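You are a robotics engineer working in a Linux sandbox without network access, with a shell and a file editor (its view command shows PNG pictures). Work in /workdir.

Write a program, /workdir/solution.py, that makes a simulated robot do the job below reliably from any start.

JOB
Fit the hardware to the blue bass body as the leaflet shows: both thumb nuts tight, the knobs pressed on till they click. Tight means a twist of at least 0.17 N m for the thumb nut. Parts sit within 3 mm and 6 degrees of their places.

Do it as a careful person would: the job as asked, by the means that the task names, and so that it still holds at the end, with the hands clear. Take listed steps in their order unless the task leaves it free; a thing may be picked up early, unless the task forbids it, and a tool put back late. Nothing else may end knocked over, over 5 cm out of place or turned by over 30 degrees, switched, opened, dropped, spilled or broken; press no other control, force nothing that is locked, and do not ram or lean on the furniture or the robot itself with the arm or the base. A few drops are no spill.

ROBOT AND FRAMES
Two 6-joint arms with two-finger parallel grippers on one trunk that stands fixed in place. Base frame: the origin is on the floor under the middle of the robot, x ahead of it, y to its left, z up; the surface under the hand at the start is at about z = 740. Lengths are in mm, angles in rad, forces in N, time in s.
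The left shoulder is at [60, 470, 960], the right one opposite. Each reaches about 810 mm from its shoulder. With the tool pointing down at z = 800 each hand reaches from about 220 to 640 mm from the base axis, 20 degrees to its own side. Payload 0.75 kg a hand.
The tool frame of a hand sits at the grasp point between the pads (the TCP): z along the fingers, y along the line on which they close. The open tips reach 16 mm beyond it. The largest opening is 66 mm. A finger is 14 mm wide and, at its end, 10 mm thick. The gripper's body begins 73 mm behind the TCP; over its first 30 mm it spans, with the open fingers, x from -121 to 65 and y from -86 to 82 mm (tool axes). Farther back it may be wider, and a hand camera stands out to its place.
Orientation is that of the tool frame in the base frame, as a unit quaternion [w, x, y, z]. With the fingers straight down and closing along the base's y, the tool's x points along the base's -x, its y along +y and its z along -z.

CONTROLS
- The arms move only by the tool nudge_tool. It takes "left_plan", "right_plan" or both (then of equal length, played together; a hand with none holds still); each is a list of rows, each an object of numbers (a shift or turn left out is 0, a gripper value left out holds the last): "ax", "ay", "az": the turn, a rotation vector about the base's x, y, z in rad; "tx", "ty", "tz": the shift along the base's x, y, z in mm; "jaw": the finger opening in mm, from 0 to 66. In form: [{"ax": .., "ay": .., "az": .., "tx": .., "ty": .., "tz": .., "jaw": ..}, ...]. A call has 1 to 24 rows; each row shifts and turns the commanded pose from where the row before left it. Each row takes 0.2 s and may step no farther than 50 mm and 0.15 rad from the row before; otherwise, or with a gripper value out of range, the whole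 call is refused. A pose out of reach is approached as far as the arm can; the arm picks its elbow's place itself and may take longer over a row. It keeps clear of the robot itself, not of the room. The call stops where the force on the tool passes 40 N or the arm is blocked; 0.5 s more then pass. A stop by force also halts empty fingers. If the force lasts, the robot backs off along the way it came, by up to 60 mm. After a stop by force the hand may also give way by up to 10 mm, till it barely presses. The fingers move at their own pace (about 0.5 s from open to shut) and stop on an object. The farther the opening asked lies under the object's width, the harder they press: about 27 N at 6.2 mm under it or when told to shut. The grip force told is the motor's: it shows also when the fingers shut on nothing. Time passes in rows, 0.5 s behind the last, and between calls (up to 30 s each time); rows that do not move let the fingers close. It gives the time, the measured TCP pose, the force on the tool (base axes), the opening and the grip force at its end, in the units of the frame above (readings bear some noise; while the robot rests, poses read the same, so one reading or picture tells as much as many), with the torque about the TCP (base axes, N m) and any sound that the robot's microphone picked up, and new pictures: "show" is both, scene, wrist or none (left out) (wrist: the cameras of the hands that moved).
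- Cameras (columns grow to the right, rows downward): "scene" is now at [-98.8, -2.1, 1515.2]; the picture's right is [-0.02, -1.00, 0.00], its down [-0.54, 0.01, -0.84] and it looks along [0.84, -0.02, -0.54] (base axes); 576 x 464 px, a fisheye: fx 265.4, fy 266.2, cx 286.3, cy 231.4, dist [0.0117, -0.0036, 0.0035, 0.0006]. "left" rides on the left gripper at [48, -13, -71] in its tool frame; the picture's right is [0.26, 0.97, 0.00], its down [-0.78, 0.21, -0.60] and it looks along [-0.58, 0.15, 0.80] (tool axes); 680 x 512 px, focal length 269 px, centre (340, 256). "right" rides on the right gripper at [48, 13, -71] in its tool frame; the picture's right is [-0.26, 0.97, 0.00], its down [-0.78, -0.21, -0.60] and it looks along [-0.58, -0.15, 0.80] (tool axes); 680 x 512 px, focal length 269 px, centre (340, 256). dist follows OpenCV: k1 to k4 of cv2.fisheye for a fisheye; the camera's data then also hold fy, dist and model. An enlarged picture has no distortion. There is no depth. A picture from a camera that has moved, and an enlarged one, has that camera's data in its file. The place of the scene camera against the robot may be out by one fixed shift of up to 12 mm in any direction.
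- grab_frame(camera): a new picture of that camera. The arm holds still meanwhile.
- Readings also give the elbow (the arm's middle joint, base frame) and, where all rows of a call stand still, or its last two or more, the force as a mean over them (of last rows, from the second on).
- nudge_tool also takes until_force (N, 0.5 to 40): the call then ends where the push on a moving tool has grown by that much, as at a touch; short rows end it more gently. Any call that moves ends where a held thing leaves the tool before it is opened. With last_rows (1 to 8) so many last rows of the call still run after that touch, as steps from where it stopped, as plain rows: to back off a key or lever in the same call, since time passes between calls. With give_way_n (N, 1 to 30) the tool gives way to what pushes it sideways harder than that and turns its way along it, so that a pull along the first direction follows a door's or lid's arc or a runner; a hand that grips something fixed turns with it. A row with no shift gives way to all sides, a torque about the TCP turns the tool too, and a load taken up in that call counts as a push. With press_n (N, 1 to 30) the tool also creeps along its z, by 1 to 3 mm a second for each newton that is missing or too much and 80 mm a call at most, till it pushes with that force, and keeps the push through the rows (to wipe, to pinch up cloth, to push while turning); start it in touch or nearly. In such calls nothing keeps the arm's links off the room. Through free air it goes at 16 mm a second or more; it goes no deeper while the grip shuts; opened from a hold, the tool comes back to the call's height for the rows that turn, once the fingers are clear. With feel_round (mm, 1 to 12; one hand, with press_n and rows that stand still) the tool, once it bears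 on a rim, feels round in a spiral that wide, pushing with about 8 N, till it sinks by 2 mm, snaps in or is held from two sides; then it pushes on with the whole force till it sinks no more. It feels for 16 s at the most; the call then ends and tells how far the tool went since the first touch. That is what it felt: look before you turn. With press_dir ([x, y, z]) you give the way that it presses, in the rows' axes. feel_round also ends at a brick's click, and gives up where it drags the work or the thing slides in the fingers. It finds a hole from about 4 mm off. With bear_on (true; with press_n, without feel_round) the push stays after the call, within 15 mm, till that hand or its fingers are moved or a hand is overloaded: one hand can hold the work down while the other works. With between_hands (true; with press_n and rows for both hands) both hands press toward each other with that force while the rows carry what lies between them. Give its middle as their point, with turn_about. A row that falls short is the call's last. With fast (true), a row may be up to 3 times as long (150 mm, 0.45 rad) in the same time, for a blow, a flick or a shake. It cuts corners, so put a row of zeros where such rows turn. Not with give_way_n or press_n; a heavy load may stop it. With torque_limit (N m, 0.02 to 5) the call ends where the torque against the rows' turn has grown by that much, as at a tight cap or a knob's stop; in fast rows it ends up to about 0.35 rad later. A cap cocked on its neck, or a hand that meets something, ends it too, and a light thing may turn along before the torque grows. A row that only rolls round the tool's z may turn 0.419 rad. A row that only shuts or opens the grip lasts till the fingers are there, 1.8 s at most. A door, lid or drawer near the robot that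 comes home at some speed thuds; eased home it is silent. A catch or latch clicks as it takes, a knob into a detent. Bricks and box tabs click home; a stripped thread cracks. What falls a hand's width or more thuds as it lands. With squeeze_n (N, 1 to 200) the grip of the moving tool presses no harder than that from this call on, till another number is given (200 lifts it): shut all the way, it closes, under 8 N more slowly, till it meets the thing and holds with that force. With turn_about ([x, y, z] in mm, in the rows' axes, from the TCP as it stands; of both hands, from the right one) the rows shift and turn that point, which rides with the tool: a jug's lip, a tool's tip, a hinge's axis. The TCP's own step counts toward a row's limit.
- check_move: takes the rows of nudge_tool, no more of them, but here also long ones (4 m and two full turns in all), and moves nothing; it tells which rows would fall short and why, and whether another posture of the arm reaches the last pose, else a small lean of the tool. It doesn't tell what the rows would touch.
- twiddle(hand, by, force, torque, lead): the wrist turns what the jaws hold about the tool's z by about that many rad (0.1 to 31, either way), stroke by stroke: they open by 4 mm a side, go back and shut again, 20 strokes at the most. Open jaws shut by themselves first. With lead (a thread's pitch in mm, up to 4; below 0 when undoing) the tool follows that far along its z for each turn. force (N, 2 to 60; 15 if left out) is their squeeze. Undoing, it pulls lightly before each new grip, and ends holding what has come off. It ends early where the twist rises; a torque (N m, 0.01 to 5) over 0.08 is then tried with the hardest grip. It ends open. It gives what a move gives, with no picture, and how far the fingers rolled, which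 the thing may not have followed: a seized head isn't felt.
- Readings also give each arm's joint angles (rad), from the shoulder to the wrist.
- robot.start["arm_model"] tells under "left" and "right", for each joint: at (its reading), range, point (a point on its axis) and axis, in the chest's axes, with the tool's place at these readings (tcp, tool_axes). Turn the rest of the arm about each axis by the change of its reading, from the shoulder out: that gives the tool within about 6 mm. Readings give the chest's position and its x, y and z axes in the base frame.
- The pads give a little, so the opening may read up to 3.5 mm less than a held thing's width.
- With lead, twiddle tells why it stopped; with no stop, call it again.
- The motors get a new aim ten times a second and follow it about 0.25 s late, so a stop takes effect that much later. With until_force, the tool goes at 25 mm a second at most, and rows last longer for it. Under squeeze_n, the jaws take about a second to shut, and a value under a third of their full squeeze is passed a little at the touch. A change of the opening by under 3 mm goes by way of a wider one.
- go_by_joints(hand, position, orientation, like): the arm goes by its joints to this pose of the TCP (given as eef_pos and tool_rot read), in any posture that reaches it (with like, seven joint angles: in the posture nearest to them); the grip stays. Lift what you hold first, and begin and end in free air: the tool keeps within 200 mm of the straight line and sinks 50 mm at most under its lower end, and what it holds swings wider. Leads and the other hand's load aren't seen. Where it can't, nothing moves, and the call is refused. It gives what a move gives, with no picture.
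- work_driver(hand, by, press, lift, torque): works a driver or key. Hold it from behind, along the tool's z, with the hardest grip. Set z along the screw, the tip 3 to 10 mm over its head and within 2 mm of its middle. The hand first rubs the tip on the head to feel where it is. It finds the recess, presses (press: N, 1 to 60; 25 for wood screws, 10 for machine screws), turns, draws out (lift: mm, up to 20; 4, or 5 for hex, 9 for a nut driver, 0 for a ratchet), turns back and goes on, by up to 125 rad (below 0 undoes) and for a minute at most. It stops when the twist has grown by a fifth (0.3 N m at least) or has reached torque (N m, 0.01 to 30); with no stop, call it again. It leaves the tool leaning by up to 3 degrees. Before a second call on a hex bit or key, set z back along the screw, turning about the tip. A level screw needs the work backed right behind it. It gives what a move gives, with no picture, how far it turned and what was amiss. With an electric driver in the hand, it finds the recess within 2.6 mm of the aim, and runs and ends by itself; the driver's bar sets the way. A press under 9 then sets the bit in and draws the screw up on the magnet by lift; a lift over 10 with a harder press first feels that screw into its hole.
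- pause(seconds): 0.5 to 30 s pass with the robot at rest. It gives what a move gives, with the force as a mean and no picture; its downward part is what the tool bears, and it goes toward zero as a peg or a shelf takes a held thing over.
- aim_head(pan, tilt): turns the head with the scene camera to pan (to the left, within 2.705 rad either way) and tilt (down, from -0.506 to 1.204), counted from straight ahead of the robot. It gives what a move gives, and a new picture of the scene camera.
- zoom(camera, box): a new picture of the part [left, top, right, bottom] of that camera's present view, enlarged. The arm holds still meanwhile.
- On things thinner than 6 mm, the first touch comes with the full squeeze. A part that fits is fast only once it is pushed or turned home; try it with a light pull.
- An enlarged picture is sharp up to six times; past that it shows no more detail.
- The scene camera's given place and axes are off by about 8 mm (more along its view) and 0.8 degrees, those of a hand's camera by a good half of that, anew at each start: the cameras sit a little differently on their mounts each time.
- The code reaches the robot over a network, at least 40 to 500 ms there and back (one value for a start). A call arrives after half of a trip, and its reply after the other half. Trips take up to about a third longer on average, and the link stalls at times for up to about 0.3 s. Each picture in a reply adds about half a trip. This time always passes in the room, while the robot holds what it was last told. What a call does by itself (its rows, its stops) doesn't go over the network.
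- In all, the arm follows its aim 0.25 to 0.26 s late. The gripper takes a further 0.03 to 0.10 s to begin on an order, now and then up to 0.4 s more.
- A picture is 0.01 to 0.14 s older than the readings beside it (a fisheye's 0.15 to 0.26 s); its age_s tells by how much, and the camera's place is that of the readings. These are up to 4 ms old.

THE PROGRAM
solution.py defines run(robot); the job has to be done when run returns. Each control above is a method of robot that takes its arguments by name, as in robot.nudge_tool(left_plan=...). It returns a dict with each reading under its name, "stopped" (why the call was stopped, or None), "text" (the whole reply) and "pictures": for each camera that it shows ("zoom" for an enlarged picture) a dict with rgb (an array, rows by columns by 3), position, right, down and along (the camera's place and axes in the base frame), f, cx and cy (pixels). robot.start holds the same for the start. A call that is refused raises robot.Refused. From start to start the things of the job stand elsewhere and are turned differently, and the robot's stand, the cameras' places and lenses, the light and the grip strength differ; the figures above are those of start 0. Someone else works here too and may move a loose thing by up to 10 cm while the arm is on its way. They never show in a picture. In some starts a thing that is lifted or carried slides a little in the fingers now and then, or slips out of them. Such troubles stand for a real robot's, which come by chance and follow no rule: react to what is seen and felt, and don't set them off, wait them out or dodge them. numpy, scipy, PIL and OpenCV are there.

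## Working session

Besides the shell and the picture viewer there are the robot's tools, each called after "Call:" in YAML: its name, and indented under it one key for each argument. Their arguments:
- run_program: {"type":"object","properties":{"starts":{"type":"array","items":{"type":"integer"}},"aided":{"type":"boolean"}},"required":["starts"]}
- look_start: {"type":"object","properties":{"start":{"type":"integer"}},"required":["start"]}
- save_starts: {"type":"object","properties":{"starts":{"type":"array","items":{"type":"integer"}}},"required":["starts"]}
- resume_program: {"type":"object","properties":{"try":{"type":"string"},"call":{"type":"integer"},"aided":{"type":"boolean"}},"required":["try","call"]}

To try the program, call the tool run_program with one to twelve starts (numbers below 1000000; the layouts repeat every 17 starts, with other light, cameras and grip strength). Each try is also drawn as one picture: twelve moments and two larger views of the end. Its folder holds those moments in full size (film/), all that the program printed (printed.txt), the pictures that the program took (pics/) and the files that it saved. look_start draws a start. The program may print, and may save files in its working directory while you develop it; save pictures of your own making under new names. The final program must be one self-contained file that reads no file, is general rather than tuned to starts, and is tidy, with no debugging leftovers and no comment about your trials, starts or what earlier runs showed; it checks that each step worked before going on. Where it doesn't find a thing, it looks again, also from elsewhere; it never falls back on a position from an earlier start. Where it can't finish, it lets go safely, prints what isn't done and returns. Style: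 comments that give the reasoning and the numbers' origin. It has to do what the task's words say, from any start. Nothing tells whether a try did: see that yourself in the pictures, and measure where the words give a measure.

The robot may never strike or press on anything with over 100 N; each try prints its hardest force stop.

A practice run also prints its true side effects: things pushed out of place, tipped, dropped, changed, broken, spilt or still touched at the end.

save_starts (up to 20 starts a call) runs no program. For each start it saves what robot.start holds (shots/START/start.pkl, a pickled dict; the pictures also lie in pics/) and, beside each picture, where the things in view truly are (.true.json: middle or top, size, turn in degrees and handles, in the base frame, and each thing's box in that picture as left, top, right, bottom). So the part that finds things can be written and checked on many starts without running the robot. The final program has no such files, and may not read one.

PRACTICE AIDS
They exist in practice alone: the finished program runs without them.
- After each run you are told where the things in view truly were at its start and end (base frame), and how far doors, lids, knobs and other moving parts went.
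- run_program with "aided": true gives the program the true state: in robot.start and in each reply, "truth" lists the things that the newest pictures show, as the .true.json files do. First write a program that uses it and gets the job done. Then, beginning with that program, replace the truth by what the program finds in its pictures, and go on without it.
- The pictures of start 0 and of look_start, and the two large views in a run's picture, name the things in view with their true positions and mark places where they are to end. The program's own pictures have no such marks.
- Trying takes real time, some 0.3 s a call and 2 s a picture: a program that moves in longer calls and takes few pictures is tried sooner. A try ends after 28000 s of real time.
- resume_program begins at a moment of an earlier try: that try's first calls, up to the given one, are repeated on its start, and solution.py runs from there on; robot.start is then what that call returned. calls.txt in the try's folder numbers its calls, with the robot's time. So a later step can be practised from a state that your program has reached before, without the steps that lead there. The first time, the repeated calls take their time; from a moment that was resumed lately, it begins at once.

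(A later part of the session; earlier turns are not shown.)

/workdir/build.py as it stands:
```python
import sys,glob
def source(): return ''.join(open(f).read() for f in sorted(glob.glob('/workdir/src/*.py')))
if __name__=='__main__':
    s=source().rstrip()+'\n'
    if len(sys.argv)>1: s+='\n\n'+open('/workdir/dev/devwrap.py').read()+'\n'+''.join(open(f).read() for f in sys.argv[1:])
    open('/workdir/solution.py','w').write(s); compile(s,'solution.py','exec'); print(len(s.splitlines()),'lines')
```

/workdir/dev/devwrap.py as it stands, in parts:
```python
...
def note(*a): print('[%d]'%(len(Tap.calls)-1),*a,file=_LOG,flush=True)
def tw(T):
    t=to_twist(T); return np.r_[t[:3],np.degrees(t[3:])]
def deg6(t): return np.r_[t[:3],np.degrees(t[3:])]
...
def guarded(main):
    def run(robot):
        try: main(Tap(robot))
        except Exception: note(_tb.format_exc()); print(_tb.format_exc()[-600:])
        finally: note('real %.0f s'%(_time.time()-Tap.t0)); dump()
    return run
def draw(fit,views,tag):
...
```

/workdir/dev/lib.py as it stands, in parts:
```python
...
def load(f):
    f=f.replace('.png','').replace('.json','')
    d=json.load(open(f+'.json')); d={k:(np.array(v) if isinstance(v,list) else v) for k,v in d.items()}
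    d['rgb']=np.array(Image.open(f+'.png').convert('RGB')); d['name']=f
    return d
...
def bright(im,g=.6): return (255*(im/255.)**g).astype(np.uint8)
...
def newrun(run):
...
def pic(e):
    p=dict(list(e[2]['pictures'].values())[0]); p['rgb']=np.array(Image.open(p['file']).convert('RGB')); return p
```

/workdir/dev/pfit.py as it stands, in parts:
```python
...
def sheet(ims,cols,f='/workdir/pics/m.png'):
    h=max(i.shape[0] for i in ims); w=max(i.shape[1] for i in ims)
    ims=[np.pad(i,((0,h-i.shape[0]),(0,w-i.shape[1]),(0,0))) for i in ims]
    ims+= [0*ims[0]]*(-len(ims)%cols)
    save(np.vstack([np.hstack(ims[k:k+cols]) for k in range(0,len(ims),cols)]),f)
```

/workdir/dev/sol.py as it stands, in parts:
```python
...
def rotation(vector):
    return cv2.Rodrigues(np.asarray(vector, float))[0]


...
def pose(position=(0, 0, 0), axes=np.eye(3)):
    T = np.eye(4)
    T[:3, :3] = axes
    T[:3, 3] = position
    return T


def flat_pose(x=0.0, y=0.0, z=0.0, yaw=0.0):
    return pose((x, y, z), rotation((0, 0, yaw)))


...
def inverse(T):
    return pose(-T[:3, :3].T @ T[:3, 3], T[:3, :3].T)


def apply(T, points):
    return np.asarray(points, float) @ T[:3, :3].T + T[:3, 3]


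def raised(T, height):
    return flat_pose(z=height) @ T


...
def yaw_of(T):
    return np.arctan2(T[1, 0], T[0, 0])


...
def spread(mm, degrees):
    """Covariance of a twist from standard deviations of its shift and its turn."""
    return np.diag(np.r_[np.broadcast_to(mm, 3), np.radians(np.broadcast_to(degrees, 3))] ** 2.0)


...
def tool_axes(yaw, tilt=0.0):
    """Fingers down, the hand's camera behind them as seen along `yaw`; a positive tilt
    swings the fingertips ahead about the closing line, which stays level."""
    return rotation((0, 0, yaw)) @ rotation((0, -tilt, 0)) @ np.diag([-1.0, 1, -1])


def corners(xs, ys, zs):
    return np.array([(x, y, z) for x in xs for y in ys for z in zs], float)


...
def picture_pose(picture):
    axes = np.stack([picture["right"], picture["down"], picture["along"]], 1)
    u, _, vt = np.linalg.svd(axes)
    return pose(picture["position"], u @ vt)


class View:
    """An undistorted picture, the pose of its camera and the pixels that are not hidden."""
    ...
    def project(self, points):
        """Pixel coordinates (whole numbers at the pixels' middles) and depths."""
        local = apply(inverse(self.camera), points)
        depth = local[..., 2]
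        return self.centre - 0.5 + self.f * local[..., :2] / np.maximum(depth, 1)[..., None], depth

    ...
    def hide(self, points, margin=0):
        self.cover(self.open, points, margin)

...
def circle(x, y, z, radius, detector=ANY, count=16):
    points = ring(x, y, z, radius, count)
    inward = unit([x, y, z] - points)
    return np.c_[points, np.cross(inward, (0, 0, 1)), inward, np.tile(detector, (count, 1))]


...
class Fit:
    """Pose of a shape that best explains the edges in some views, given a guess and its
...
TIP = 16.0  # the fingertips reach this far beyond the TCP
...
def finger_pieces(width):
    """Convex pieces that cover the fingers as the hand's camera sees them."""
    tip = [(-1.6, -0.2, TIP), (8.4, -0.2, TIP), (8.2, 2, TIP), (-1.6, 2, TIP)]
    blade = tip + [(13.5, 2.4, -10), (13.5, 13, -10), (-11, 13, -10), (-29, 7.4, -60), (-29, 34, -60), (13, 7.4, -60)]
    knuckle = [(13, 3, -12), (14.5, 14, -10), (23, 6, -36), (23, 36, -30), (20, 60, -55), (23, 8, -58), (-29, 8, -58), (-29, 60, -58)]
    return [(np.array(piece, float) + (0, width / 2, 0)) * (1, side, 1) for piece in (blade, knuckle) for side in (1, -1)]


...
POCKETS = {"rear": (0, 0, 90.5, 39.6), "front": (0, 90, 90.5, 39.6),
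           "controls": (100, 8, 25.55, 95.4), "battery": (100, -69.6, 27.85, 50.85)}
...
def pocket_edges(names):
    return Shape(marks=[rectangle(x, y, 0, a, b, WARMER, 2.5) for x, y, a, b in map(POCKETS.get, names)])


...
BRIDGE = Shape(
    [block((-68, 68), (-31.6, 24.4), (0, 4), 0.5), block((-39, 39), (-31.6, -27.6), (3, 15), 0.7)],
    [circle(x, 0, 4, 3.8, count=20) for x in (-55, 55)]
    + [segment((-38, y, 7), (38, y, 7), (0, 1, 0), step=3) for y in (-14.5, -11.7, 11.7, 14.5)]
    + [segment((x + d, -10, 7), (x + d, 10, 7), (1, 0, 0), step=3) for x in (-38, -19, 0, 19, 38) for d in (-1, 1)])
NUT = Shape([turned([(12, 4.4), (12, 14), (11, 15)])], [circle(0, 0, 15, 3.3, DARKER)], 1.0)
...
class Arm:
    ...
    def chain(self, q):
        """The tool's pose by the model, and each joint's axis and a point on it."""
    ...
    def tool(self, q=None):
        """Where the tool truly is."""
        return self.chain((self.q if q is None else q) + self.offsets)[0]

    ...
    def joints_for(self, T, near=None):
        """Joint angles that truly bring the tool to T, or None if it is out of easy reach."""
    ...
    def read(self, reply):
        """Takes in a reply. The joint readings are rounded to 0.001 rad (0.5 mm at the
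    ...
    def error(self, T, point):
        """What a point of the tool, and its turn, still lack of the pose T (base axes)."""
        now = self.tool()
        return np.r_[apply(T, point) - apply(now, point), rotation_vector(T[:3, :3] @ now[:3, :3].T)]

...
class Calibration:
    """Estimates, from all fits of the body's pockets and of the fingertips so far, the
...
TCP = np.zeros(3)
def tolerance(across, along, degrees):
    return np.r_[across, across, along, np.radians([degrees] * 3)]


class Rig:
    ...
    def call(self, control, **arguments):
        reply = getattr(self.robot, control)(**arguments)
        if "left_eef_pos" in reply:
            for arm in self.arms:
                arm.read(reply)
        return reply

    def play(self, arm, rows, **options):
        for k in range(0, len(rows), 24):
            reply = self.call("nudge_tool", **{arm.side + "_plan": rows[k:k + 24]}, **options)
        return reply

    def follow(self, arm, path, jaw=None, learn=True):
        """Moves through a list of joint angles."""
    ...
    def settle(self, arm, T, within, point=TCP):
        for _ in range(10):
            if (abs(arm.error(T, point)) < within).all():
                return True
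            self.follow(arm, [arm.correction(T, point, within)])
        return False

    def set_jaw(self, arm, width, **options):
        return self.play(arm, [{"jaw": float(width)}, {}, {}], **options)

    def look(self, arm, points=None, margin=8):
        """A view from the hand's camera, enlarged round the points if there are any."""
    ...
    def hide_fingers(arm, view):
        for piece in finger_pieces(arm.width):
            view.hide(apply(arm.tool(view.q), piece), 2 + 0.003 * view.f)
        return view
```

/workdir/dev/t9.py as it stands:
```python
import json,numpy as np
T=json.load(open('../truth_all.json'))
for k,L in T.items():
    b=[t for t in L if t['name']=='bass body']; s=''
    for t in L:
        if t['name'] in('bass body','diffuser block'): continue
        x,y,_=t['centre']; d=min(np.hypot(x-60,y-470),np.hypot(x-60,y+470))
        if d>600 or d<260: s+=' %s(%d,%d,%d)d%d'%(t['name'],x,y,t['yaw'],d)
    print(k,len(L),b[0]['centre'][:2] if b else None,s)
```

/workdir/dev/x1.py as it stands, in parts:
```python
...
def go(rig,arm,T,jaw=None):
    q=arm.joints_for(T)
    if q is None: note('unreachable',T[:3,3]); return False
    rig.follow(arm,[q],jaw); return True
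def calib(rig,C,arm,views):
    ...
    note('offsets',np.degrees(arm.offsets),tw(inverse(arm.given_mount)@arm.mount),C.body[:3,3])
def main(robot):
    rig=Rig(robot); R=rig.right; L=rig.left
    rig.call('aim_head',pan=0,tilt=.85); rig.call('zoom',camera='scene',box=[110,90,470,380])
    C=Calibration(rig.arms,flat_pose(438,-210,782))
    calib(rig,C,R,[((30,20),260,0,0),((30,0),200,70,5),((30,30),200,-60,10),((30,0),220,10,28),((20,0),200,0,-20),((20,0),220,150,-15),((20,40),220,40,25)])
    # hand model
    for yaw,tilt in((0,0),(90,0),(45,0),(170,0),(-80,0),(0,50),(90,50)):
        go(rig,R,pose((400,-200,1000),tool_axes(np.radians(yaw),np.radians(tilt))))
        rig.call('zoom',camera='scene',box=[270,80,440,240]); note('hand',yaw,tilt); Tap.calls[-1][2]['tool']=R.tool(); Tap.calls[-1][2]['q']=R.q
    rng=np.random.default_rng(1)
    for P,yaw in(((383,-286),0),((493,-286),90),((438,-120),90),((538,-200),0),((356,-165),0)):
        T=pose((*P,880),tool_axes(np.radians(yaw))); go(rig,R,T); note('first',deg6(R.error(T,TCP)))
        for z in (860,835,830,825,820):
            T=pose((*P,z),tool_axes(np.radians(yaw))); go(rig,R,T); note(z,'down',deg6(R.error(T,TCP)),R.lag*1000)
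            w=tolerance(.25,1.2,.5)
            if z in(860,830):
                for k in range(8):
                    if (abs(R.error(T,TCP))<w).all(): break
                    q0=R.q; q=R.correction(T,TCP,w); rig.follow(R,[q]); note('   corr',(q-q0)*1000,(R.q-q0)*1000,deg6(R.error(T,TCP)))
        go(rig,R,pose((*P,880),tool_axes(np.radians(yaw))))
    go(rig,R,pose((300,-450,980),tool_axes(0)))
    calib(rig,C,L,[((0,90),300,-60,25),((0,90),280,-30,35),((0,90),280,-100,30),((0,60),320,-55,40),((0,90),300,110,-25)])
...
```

View /workdir/pics/m.png

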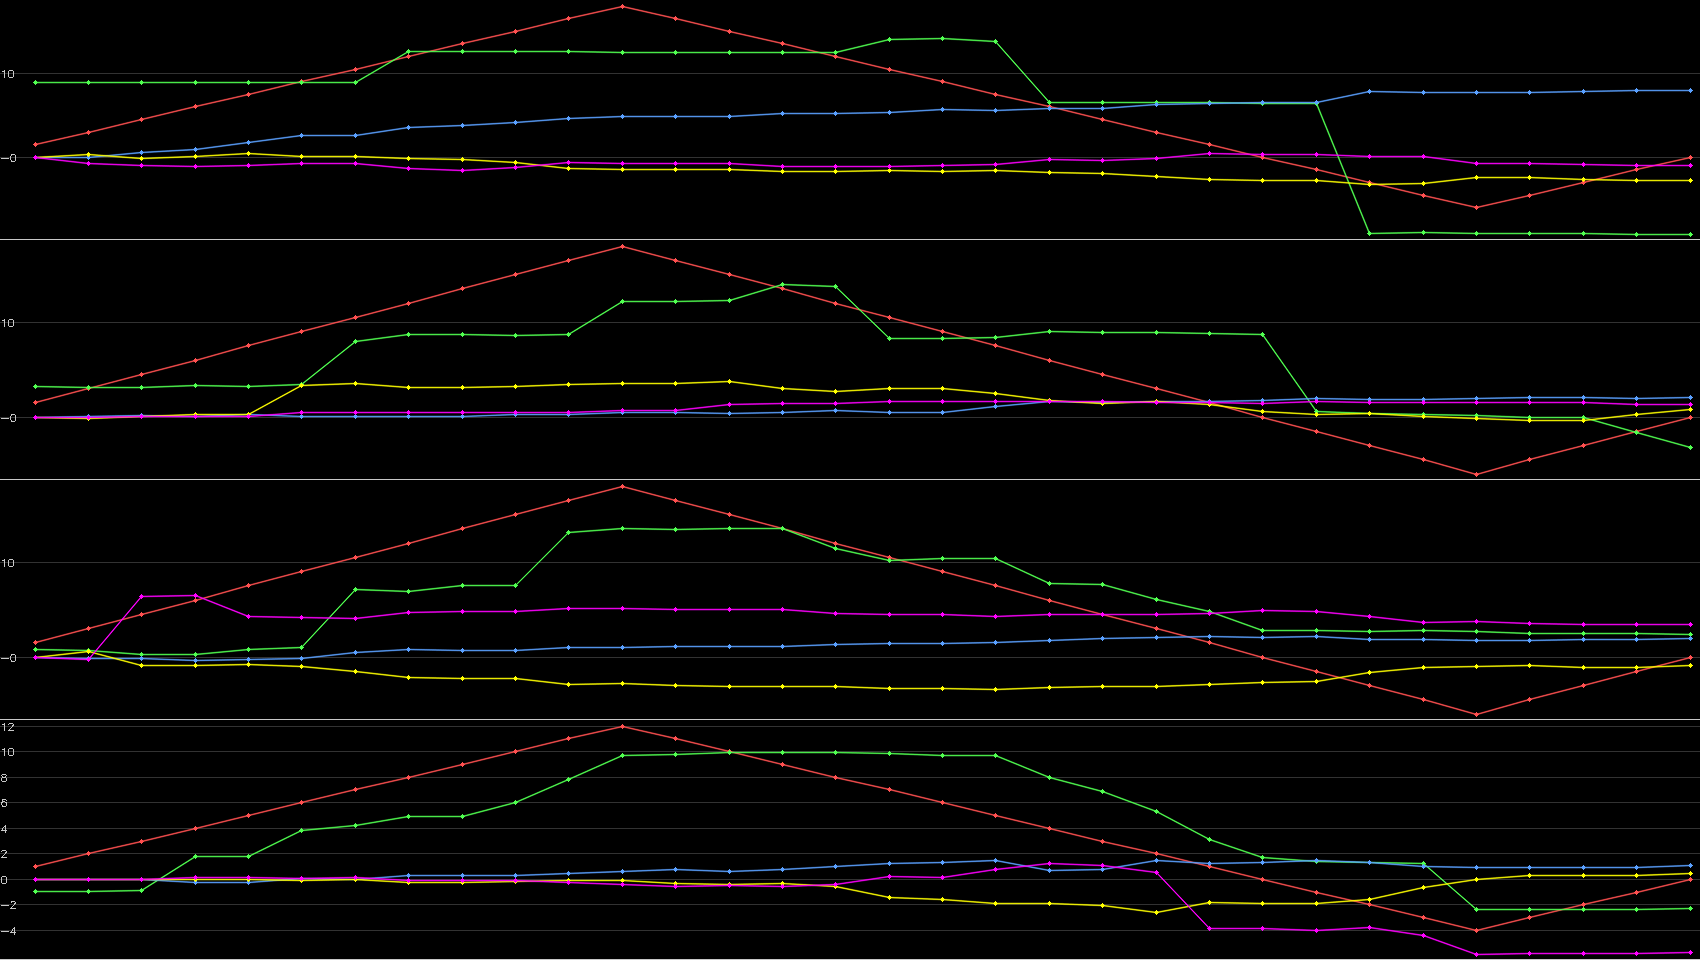

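```bash
cd /workdir/dev; cat > t11.py <<'E'
from pfit import *
L=newrun('008_start1'); H=[e for e in L if 'tool' in e[2]]
ims=[]
for e in H:
    p=pic(e); v=View(p,picture_pose(p)); T=e[2]['tool']; im=bright(v.rgb,.6).copy()
    for P in [(0,0,0),(0,33,16),(0,-33,16),(48,13,-71)]+list(corners((-121,65),(-86,82),(-73,-103))):
        u=v.project(apply(T,np.array(P,float)))[0]; cv2.circle(im,tuple(u.astype(int)),3,(255,0,0),-1)
    ims.append(im)
sheet(ims,4)
E
python3 t11.py
```

```text
(no output)
```

View /workdir/pics/m.png

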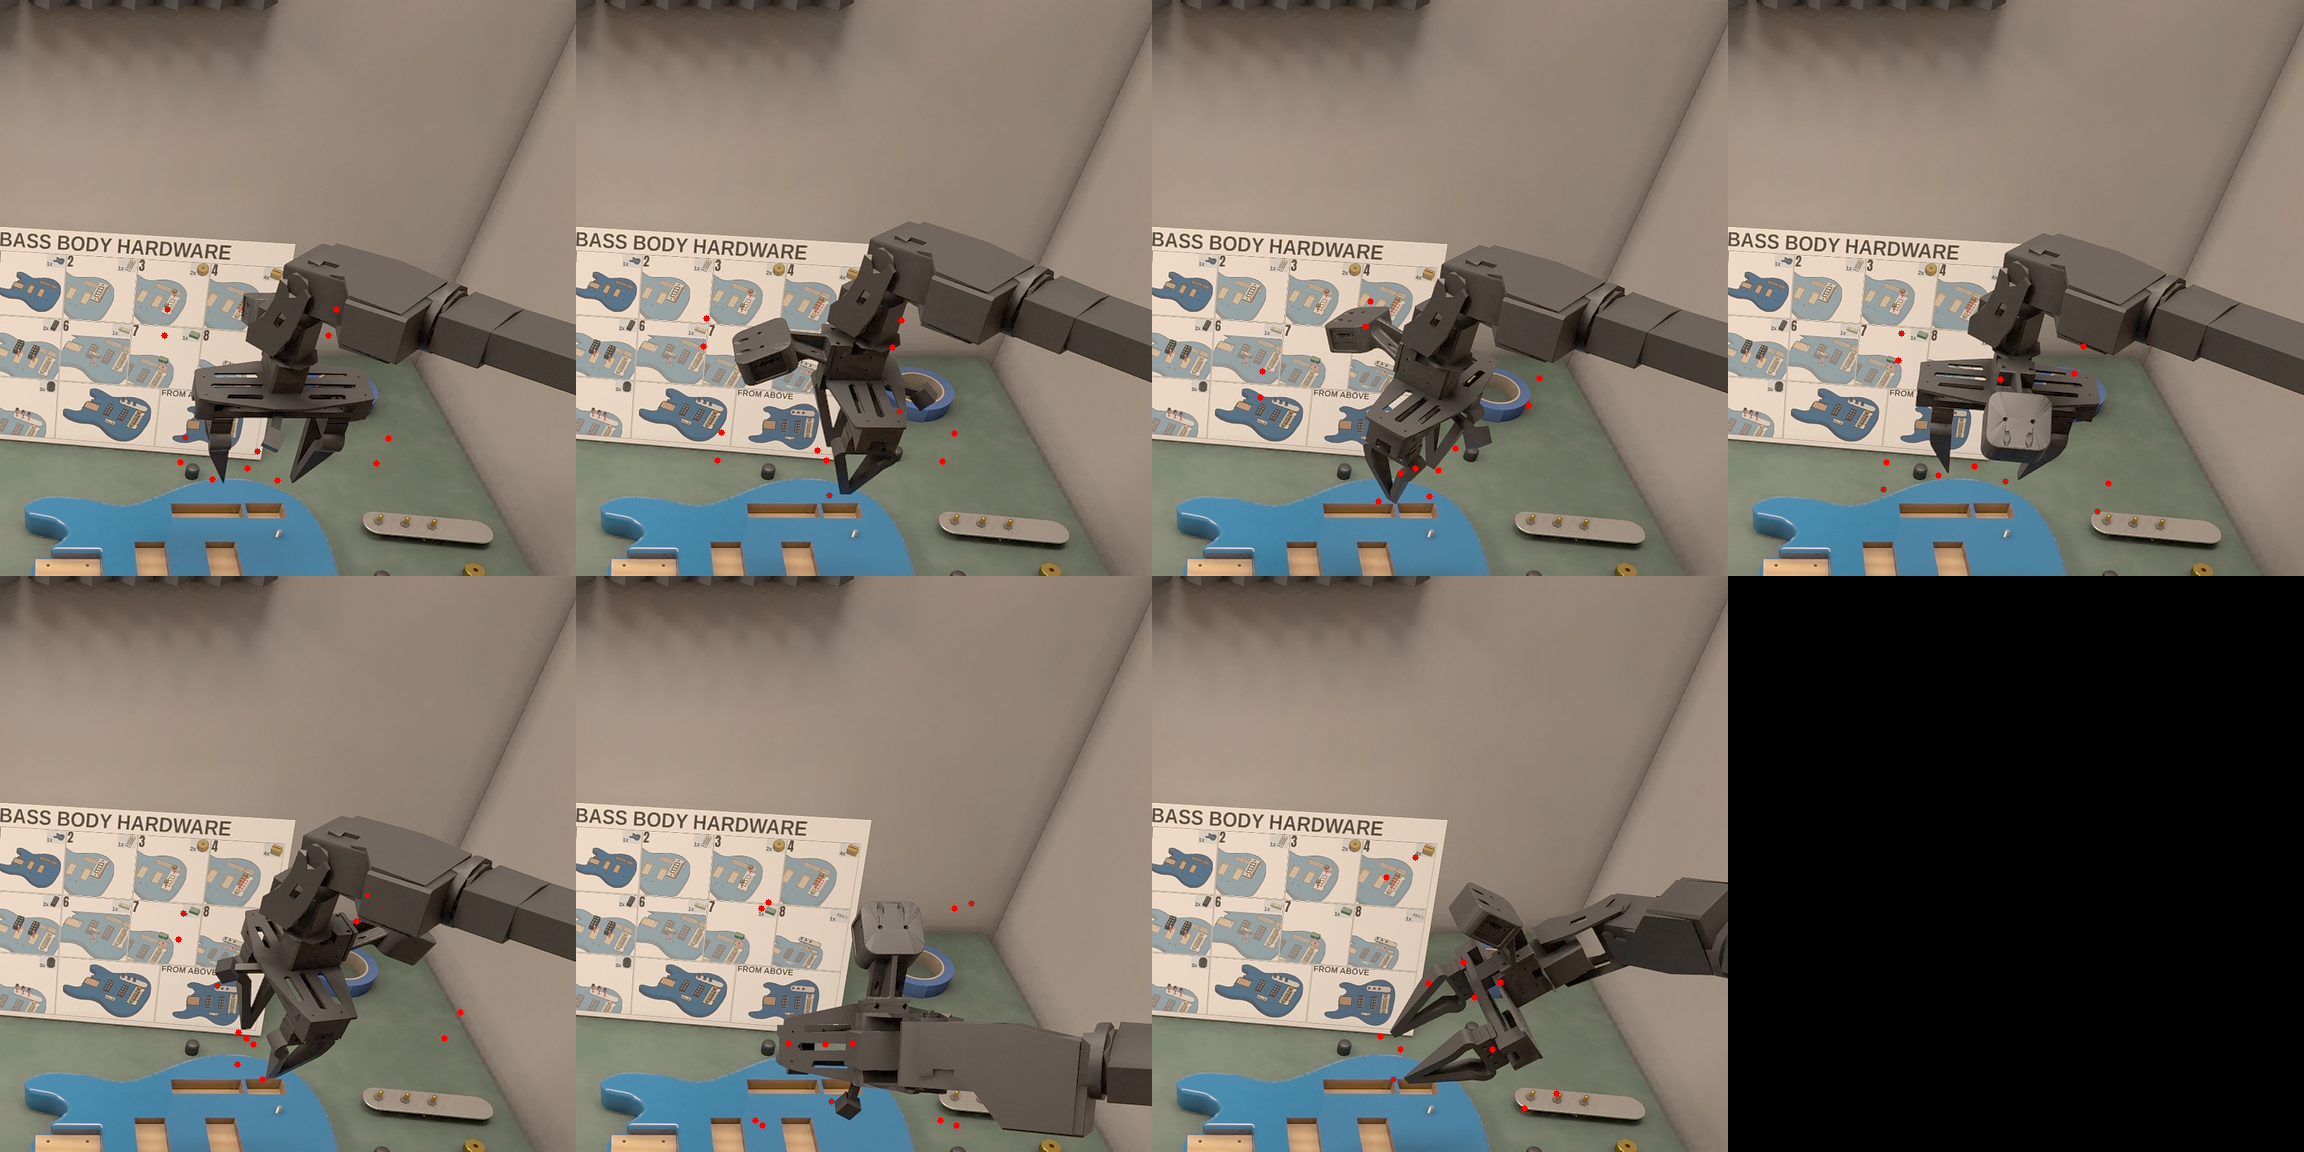

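```bash
cd /workdir/dev; cat > t11.py <<'E'
from pfit import *
L=newrun('008_start1'); H=[e for e in L if 'tool' in e[2]]
ims=[]
BX=[((-33,33),(-86,86),(-102,-73)),((-121,-58),(-28,28),(-145,-90)),((-70,-20),(-14,14),(-130,-98)),((38,66),(-1,27),(-92,-62)),((-32,28),(-30,30),(-200,-98))]
for e in H[:6]:
    p=pic(e); v=View(p,picture_pose(p)); T=e[2]['tool']; im=bright(v.rgb,.6).copy()
    im=cv2.resize(im,None,fx=2,fy=2,interpolation=cv2.INTER_CUBIC)
    pr=lambda P:((v.project(apply(T,np.array(P,float)))[0]+(13,2))*2).astype(int)
    for b,c in zip(BX,[(255,0,0),(0,255,0),(0,0,255),(255,0,255),(255,255,0)]):
        u=pr(corners(*b))
        for i in range(8):
            for k in(1,2,4):
                if not i&k: cv2.line(im,tuple(u[i]),tuple(u[i|k]),c,1,cv2.LINE_AA)
    for P in finger_pieces(66): cv2.polylines(im,[cv2.convexHull(pr(P))],True,(0,255,255),1,cv2.LINE_AA)
    ims.append(im[420:1140,260:900] if e is not H[5] else im[432:1152,300:940])
sheet(ims,3)
E
python3 t11.py
```

```text
(no output)
```

View /workdir/pics/m.png

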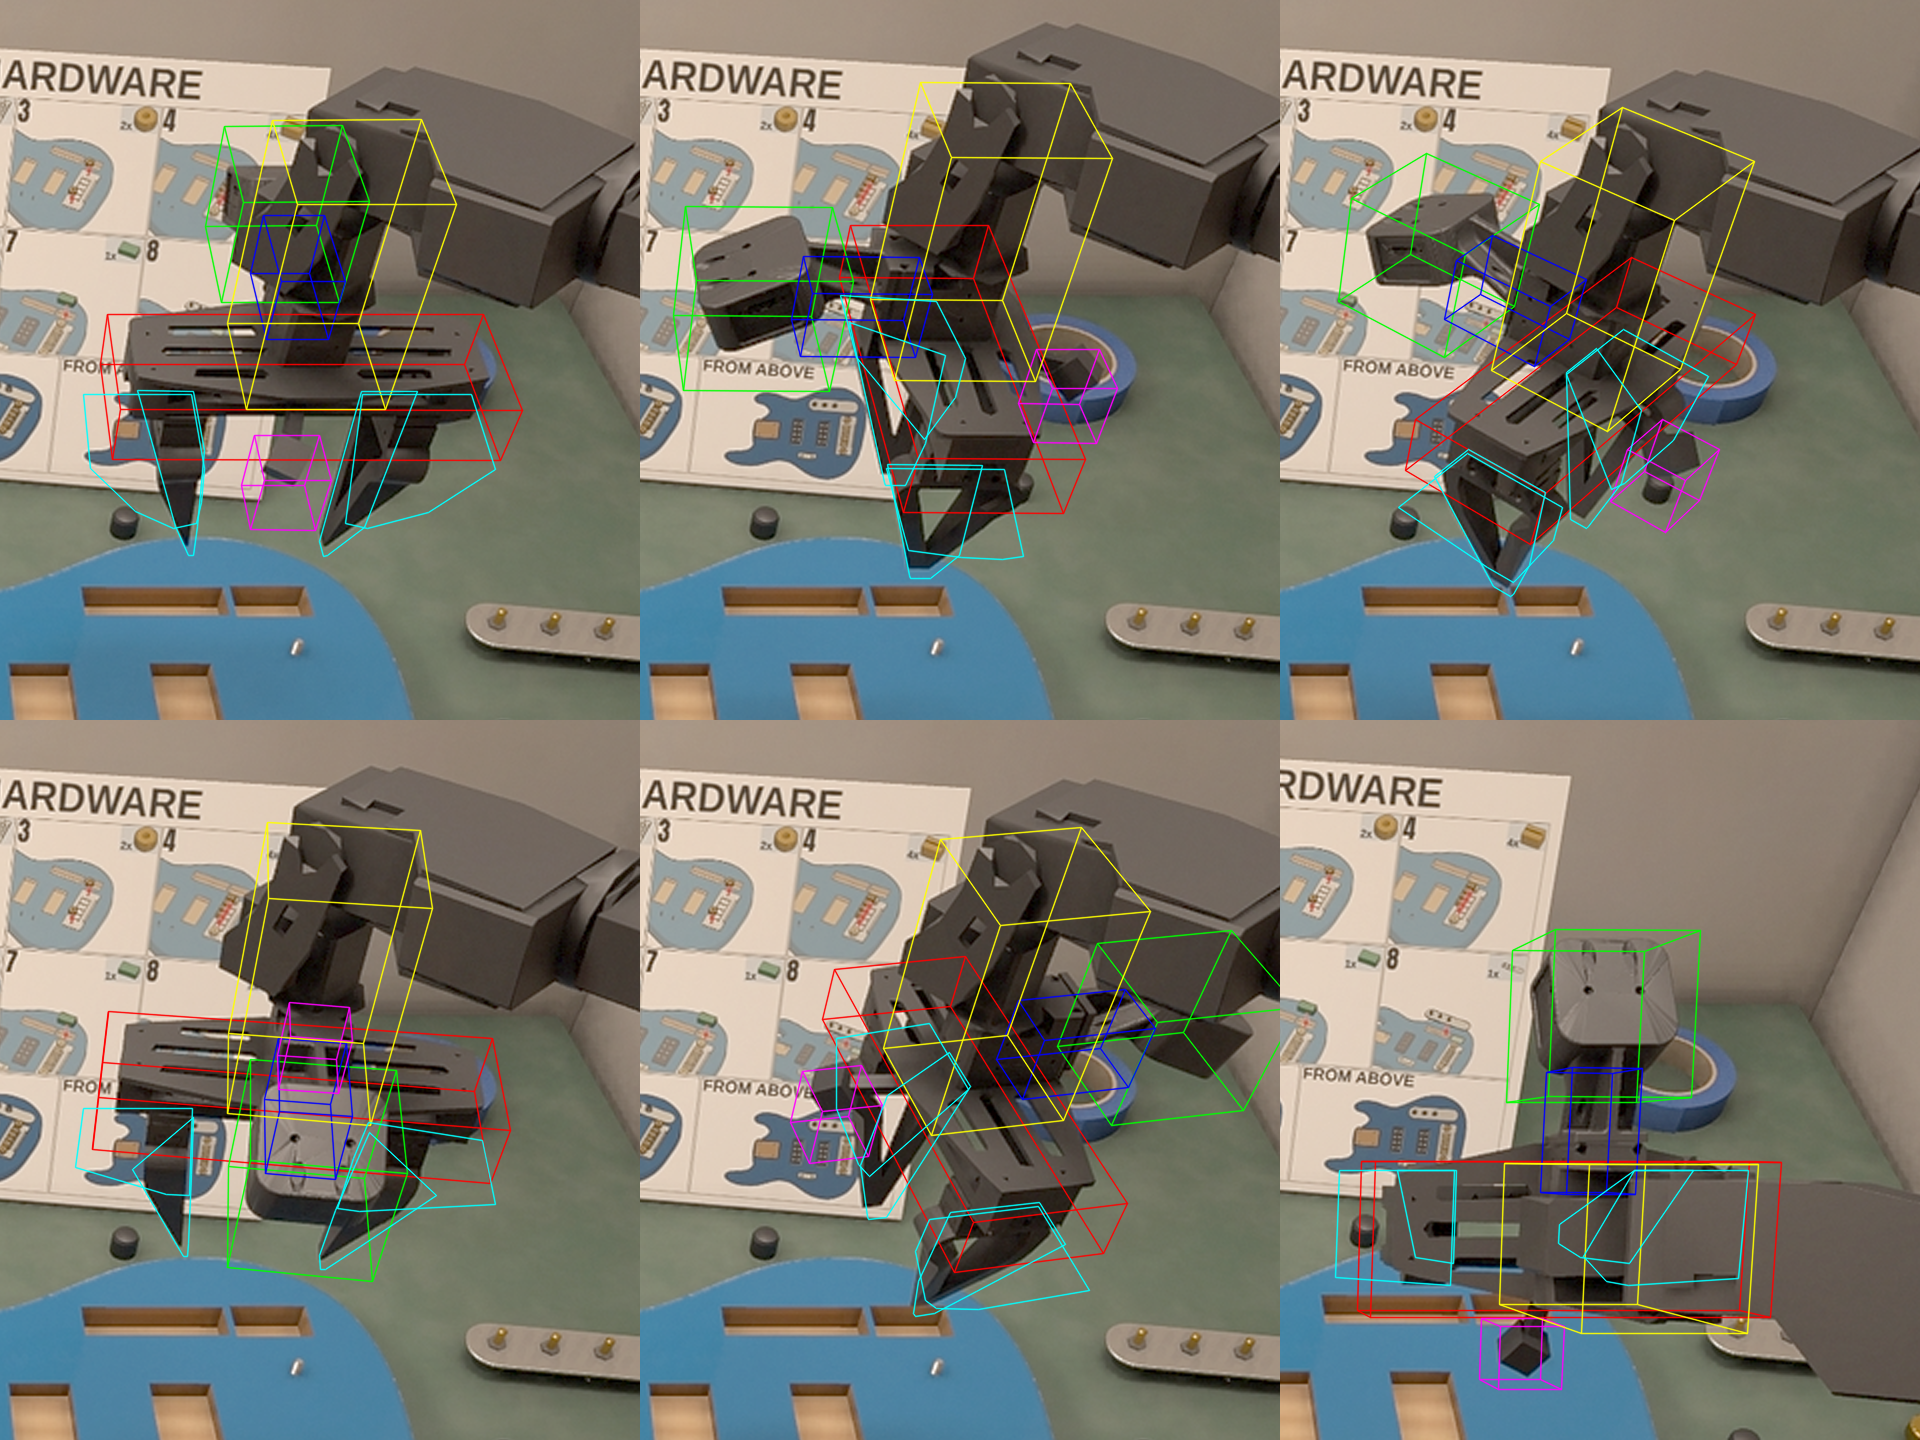

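```bash
cd /workdir; python3 - <<'E'
s=open('dev/x1.py').read()
open('dev/xlib.py','w').write(s[:s.index('def main')]+'''
import json
def truth(robot):
    "layout by the start's truth"
    T=json.load(open('/workdir/truth_all.json')); t0=robot.start['truth']
    key=lambda t:(t['name'],tuple(t['centre']))
    k=max(T,key=lambda k:len({key(t) for t in T[k]}&{key(t) for t in t0})); return int(k),T[k]
TURN={'bridge':90,'pickup':90}; SHIFT={'bridge':(0,3.6,0),'control plate':(-30,0,0)}
def guess(C,L,name,n=0):
    t=[t for t in L if t['name']==name][n]
    T=flat_pose(*t['centre'][:2],0,np.radians(t['yaw']+TURN.get(name,0)))@pose(SHIFT.get(name,(0,0,0)))
    return C.body@flat_pose(-438,210,-42)@T
def grip_pose(x,y,tipz,yaw,xoff=3.5): return pose((x,y,tipz+TIP),tool_axes(np.radians(yaw)))@pose((-xoff,0,0))
def best(arm,Ts):
    c=[(abs(q[5]),k) for k,T in enumerate(Ts) if (q:=arm.joints_for(T)) is not None]; return min(c)[1]
def pts(S): return np.vstack(S.pieces)
def see(rig,arm,S,T,cov,tag,margin=10):
    v=rig.hide_fingers(arm,rig.look(arm,apply(T,pts(S)),margin)); f=Fit([v],S,T,cov); draw(f,[v],tag)
    note(tag,round(f.support,2),f.count,tw(inverse(T)@f.T),'sd',deg6(np.sqrt(np.diag(f.cov)))); return f,v
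def down(rig,arm,T,w=tolerance(1,1,1.5),pt=TCP,jaw=None):
    go(rig,arm,T,jaw); ok=rig.settle(arm,T,w,pt); note('at',ok,deg6(arm.error(T,pt)))
def pick(rig,arm,S,P,grips,jaw,tag):
    G=grips[best(arm,[P@g for g in grips])]
    go(rig,arm,raised(P@G,130),66); go(rig,arm,raised(P@G,60))
    P=see(rig,arm,S,P,spread((6,6,1.5),(.4,.4,4)),tag+'_table')[0].T
    down(rig,arm,raised(P@G,18),tolerance(1.5,3,2),jaw=jaw); down(rig,arm,P@G)
    P=see(rig,arm,S,P,spread(1,(.4,.4,1)),tag+'_open')[0].T
    rig.set_jaw(arm,0); note('width',arm.width,arm.grip)
    H=inverse(arm.tool())@P; note('expected',tw(H))
    H=inverse(arm.tool())@see(rig,arm,S,P,spread(1.5,3),tag+'_shut')[0].T
    go(rig,arm,raised(P@G,30)); go(rig,arm,raised(P@G,110)); note('width',arm.width,arm.grip)
    f,v=see(rig,arm,S,arm.tool()@H,spread(1.5,4),tag+'_held')
    return inverse(arm.tool(v.q))@f.T
def body_fit(rig,arm,C,S,H,names=POCKETS):
    E=pocket_edges(names); v=rig.hide_fingers(arm,rig.look(arm))
    for p in S.pieces: v.hide(apply(arm.tool()@H,p),3)
    f=Fit([v],E,C.body,spread(1,.4)); draw(f,[v],'bodyseen'); note('bodyseen',round(f.support,2),f.count,tw(inverse(C.body)@f.T),'sd',deg6(np.sqrt(np.diag(f.cov))))
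    return f.T if f.count>40 else C.body
def offer(rig,arm,C,S,H,seat,entry,tag,names=POCKETS):
    T=C.body@seat@inverse(H)
    go(rig,arm,raised(T,90)); go(rig,arm,raised(T,entry+25))
    B=body_fit(rig,arm,C,S,H,names)
    f,v=see(rig,arm,S,arm.tool()@H,spread(1,2),tag+'_over'); H=inverse(arm.tool(v.q))@f.T
    T=B@seat@inverse(H)
    down(rig,arm,raised(T,entry+4),tolerance(.6,1.5,.7),H[:3,3])
    return T,H
def rel(arm,T,H): return tw(inverse(T@H)@arm.tool()@H)
def rebase(arm): arm.command=arm.chain(arm.q+arm.lag)[0]; arm.lead=arm.lag.copy()
VIEWS=[((30,20),260,0,0),((30,0),200,70,5),((30,30),200,-60,10),((30,0),220,10,28),((20,0),200,0,-20),((20,0),220,150,-15),((20,40),220,40,25)]
''')
E
cat > dev/x3.py <<'E'
def main(robot):
    rig=Rig(robot); R=rig.right; k,L=truth(robot)
    C=Calibration(rig.arms,flat_pose(438,-210,782)); calib(rig,C,R,VIEWS)
    if k%2: grips=[grip_pose(0,-29.6,7.5,y) for y in(0,180)]; jaw=16
    else: grips=[grip_pose(0,-3.6,1.2,y) for y in(0,180)]; jaw=66
    H=pick(rig,R,BRIDGE,guess(C,L,'bridge'),grips,jaw,'bridge')
    T,H=offer(rig,R,C,BRIDGE,H,flat_pose(0,-76,0),10.7,'bridge')
    for z in (11,8,5,2,-1,-3):
        rig.follow(R,[R.joints_for(raised(T,z),R.q)],learn=False); note(z,rel(R,T,H))
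    see(rig,R,BRIDGE,R.tool()@H,spread(1.5,3),'bridge_in')
    rig.set_jaw(R,jaw); go(rig,R,raised(T,30)); go(rig,R,raised(T,70),66)
    see(rig,R,BRIDGE,C.body@flat_pose(0,-76,0),spread(2,3),'bridge_done')
    for n,x in enumerate((-55,55)):
        P=guess(C,L,'thumb nut',n); P=pose(P[:3,3])
        go(rig,R,raised(R.tool(),50))
        H=pick(rig,R,NUT,P,[grip_pose(0,0,5.5,0,0)],38,'nut')
        H=pose(H[:3,3],H[:3,:3]@rotation((0,0,-yaw_of(pose(axes=tool_axes(0))@H))))
        T,H=offer(rig,R,C,NUT,H,flat_pose(x,-76,4),6.7,'nut')
        if n==0:
            for z in (7,5,3,1):
                rig.follow(R,[R.joints_for(raised(T,z),R.q)],learn=False); note(z,rel(R,T,H))
        else:
            rig.play(R,[{}]*3,press_n=5,feel_round=3); note('felt',rel(R,T,H))
        see(rig,R,NUT,R.tool()@H,spread(1.5,3),'nut_in')
        for _ in range(3):
            r=rig.call('twiddle',hand='right',by=12,force=15,torque=.25,lead=1); note('twiddled',rel(R,T,H),R.width)
            if r['stopped']: break
        rebase(R); go(rig,R,raised(R.tool(),40),40); go(rig,R,raised(T,70),66)
        see(rig,R,NUT,C.body@flat_pose(x,-76,4),spread(2,3),'nut_done')
    go(rig,R,raised(T,150))
run=guarded(main)
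E
python3 build.py dev/xlib.py dev/x3.py
```

```text
878 lines
```

Call:
run_program:
  starts: [2,3]
  aided: true

```text
start 2: the program ran to its end; ended at 333 s after 220 calls; force stops 9, the hardest at 73 N; side effects: none; picture: runs/010_start2/film.png
truly, at the start (base frame, mm): pickup middle [326.0, 152.0, 752.0], turned -92.0 degrees; pickup middle [378.0, 249.0, 752.0], turned -119.0 degrees; bridge middle [338.0, -421.0, 747.0], turned -90.0 degrees; saddle middle [569.0, 302.0, 747.0], turned -166.0 degrees; saddle middle [437.0, 352.0, 747.0], turned -89.0 degrees; saddle middle [254.0, 183.0, 747.0], turned 112.0 degrees; saddle middle [522.0, 266.0, 747.0], turned 180.0 degrees; block battery middle [291.0, -494.0, 748.0], turned -175.0 degrees; control plate middle [605.0, -547.0, 756.0], turned 169.0 degrees; thumb rest middle [492.0, 200.0, 747.0], turned 84.0 degrees; thumb nut middle [564.0, -615.0, 747.0], turned -108.0 degrees; thumb nut middle [525.0, -464.0, 747.0], turned -76.0 degrees; dome knob middle [607.0, -446.0, 749.0], turned 9.0 degrees; dome knob middle [413.0, -505.0, 749.0], turned -74.0 degrees; dome knob middle [503.0, -394.0, 749.0], turned 33.0 degrees; bass body middle [439.0, -120.0, 767.0], turned -90.0 degrees
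truly, at the end (base frame, mm): pickup middle [326.0, 152.0, 752.0], turned -92.0 degrees; pickup middle [378.0, 249.0, 752.0], turned -119.0 degrees; bridge middle [438.0, -294.0, 789.0], turned -90.0 degrees; saddle middle [569.0, 302.0, 747.0], turned -166.0 degrees; saddle middle [437.0, 352.0, 747.0], turned -89.0 degrees; saddle middle [254.0, 183.0, 747.0], turned 112.0 degrees; saddle middle [522.0, 266.0, 747.0], turned 180.0 degrees; block battery middle [254.0, -458.0, 753.0], turned -143.0 degrees; control plate middle [596.0, -546.0, 756.0], turned 171.0 degrees; thumb rest middle [492.0, 200.0, 747.0], turned 84.0 degrees; thumb nut middle [564.0, -615.0, 747.0], turned -108.0 degrees; thumb nut middle [525.0, -464.0, 747.0], turned -76.0 degrees; dome knob middle [607.0, -446.0, 749.0], turned 9.0 degrees; dome knob middle [413.0, -505.0, 749.0], turned -74.0 degrees; dome knob middle [503.0, -394.0, 749.0], turned 33.0 degrees; bass body middle [439.0, -120.0, 767.0], turned -90.0 degrees

start 3: the program ran to its end; ended at 394 s after 144 calls; force stops 6, the hardest at 50 N; side effects: none; picture: runs/010_start3/film.png
truly, at the start (base frame, mm): pickup middle [318.0, 203.0, 752.0], turned -98.0 degrees; pickup middle [323.0, 304.0, 752.0], turned -162.0 degrees; bridge middle [313.0, -484.0, 747.0], turned -4.0 degrees; saddle middle [245.0, 10.0, 747.0], turned 105.0 degrees; saddle middle [622.0, -135.0, 747.0], turned -88.0 degrees; saddle middle [489.0, 192.0, 747.0], turned 115.0 degrees; saddle middle [298.0, 144.0, 747.0], turned -177.0 degrees; block battery middle [473.0, -396.0, 748.0], turned 2.0 degrees; control plate middle [495.0, -519.0, 756.0], turned 83.0 degrees; thumb rest middle [549.0, 192.0,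 747.0], turned 73.0 degrees; thumb nut middle [385.0, -437.0, 747.0], turned 19.0 degrees; thumb nut middle [536.0, -396.0, 747.0], turned -126.0 degrees; dome knob middle [604.0, -446.0, 749.0], turned -122.0 degrees; dome knob middle [653.0, -310.0, 749.0], turned 120.0 degrees; dome knob middle [554.0, -596.0, 749.0], turned -116.0 degrees; bass body middle [439.0, -120.0, 767.0], turned -90.0 degrees
truly, at the end (base frame, mm): pickup middle [318.0, 203.0, 752.0], turned -98.0 degrees; pickup middle [323.0, 304.0, 752.0], turned -162.0 degrees; bridge middle [444.0, -444.0, 758.0], turned 132.0 degrees; saddle middle [245.0, 10.0, 747.0], turned 105.0 degrees; saddle middle [622.0, -135.0, 747.0], turned -88.0 degrees; saddle middle [489.0, 192.0, 747.0], turned 115.0 degrees; saddle middle [298.0, 144.0, 747.0], turned -177.0 degrees; block battery middle [489.0, -388.0, 748.0], turned -1.0 degrees; control plate middle [495.0, -519.0, 756.0], turned 83.0 degrees; thumb rest middle [549.0, 192.0, 747.0], turned 73.0 degrees; thumb nut middle [370.0, -433.0, 747.0], turned 74.0 degrees; thumb nut middle [491.0, -291.0, 796.0], turned -4.0 degrees; dome knob middle [604.0, -446.0, 749.0], turned -122.0 degrees; dome knob middle [554.0, -596.0, 749.0], turned -116.0 degrees; bass body middle [438.0, -121.0, 767.0], turned -90.0 degrees; leaflet middle [795.0, -166.0, 873.0], turned -94.0 degrees
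```

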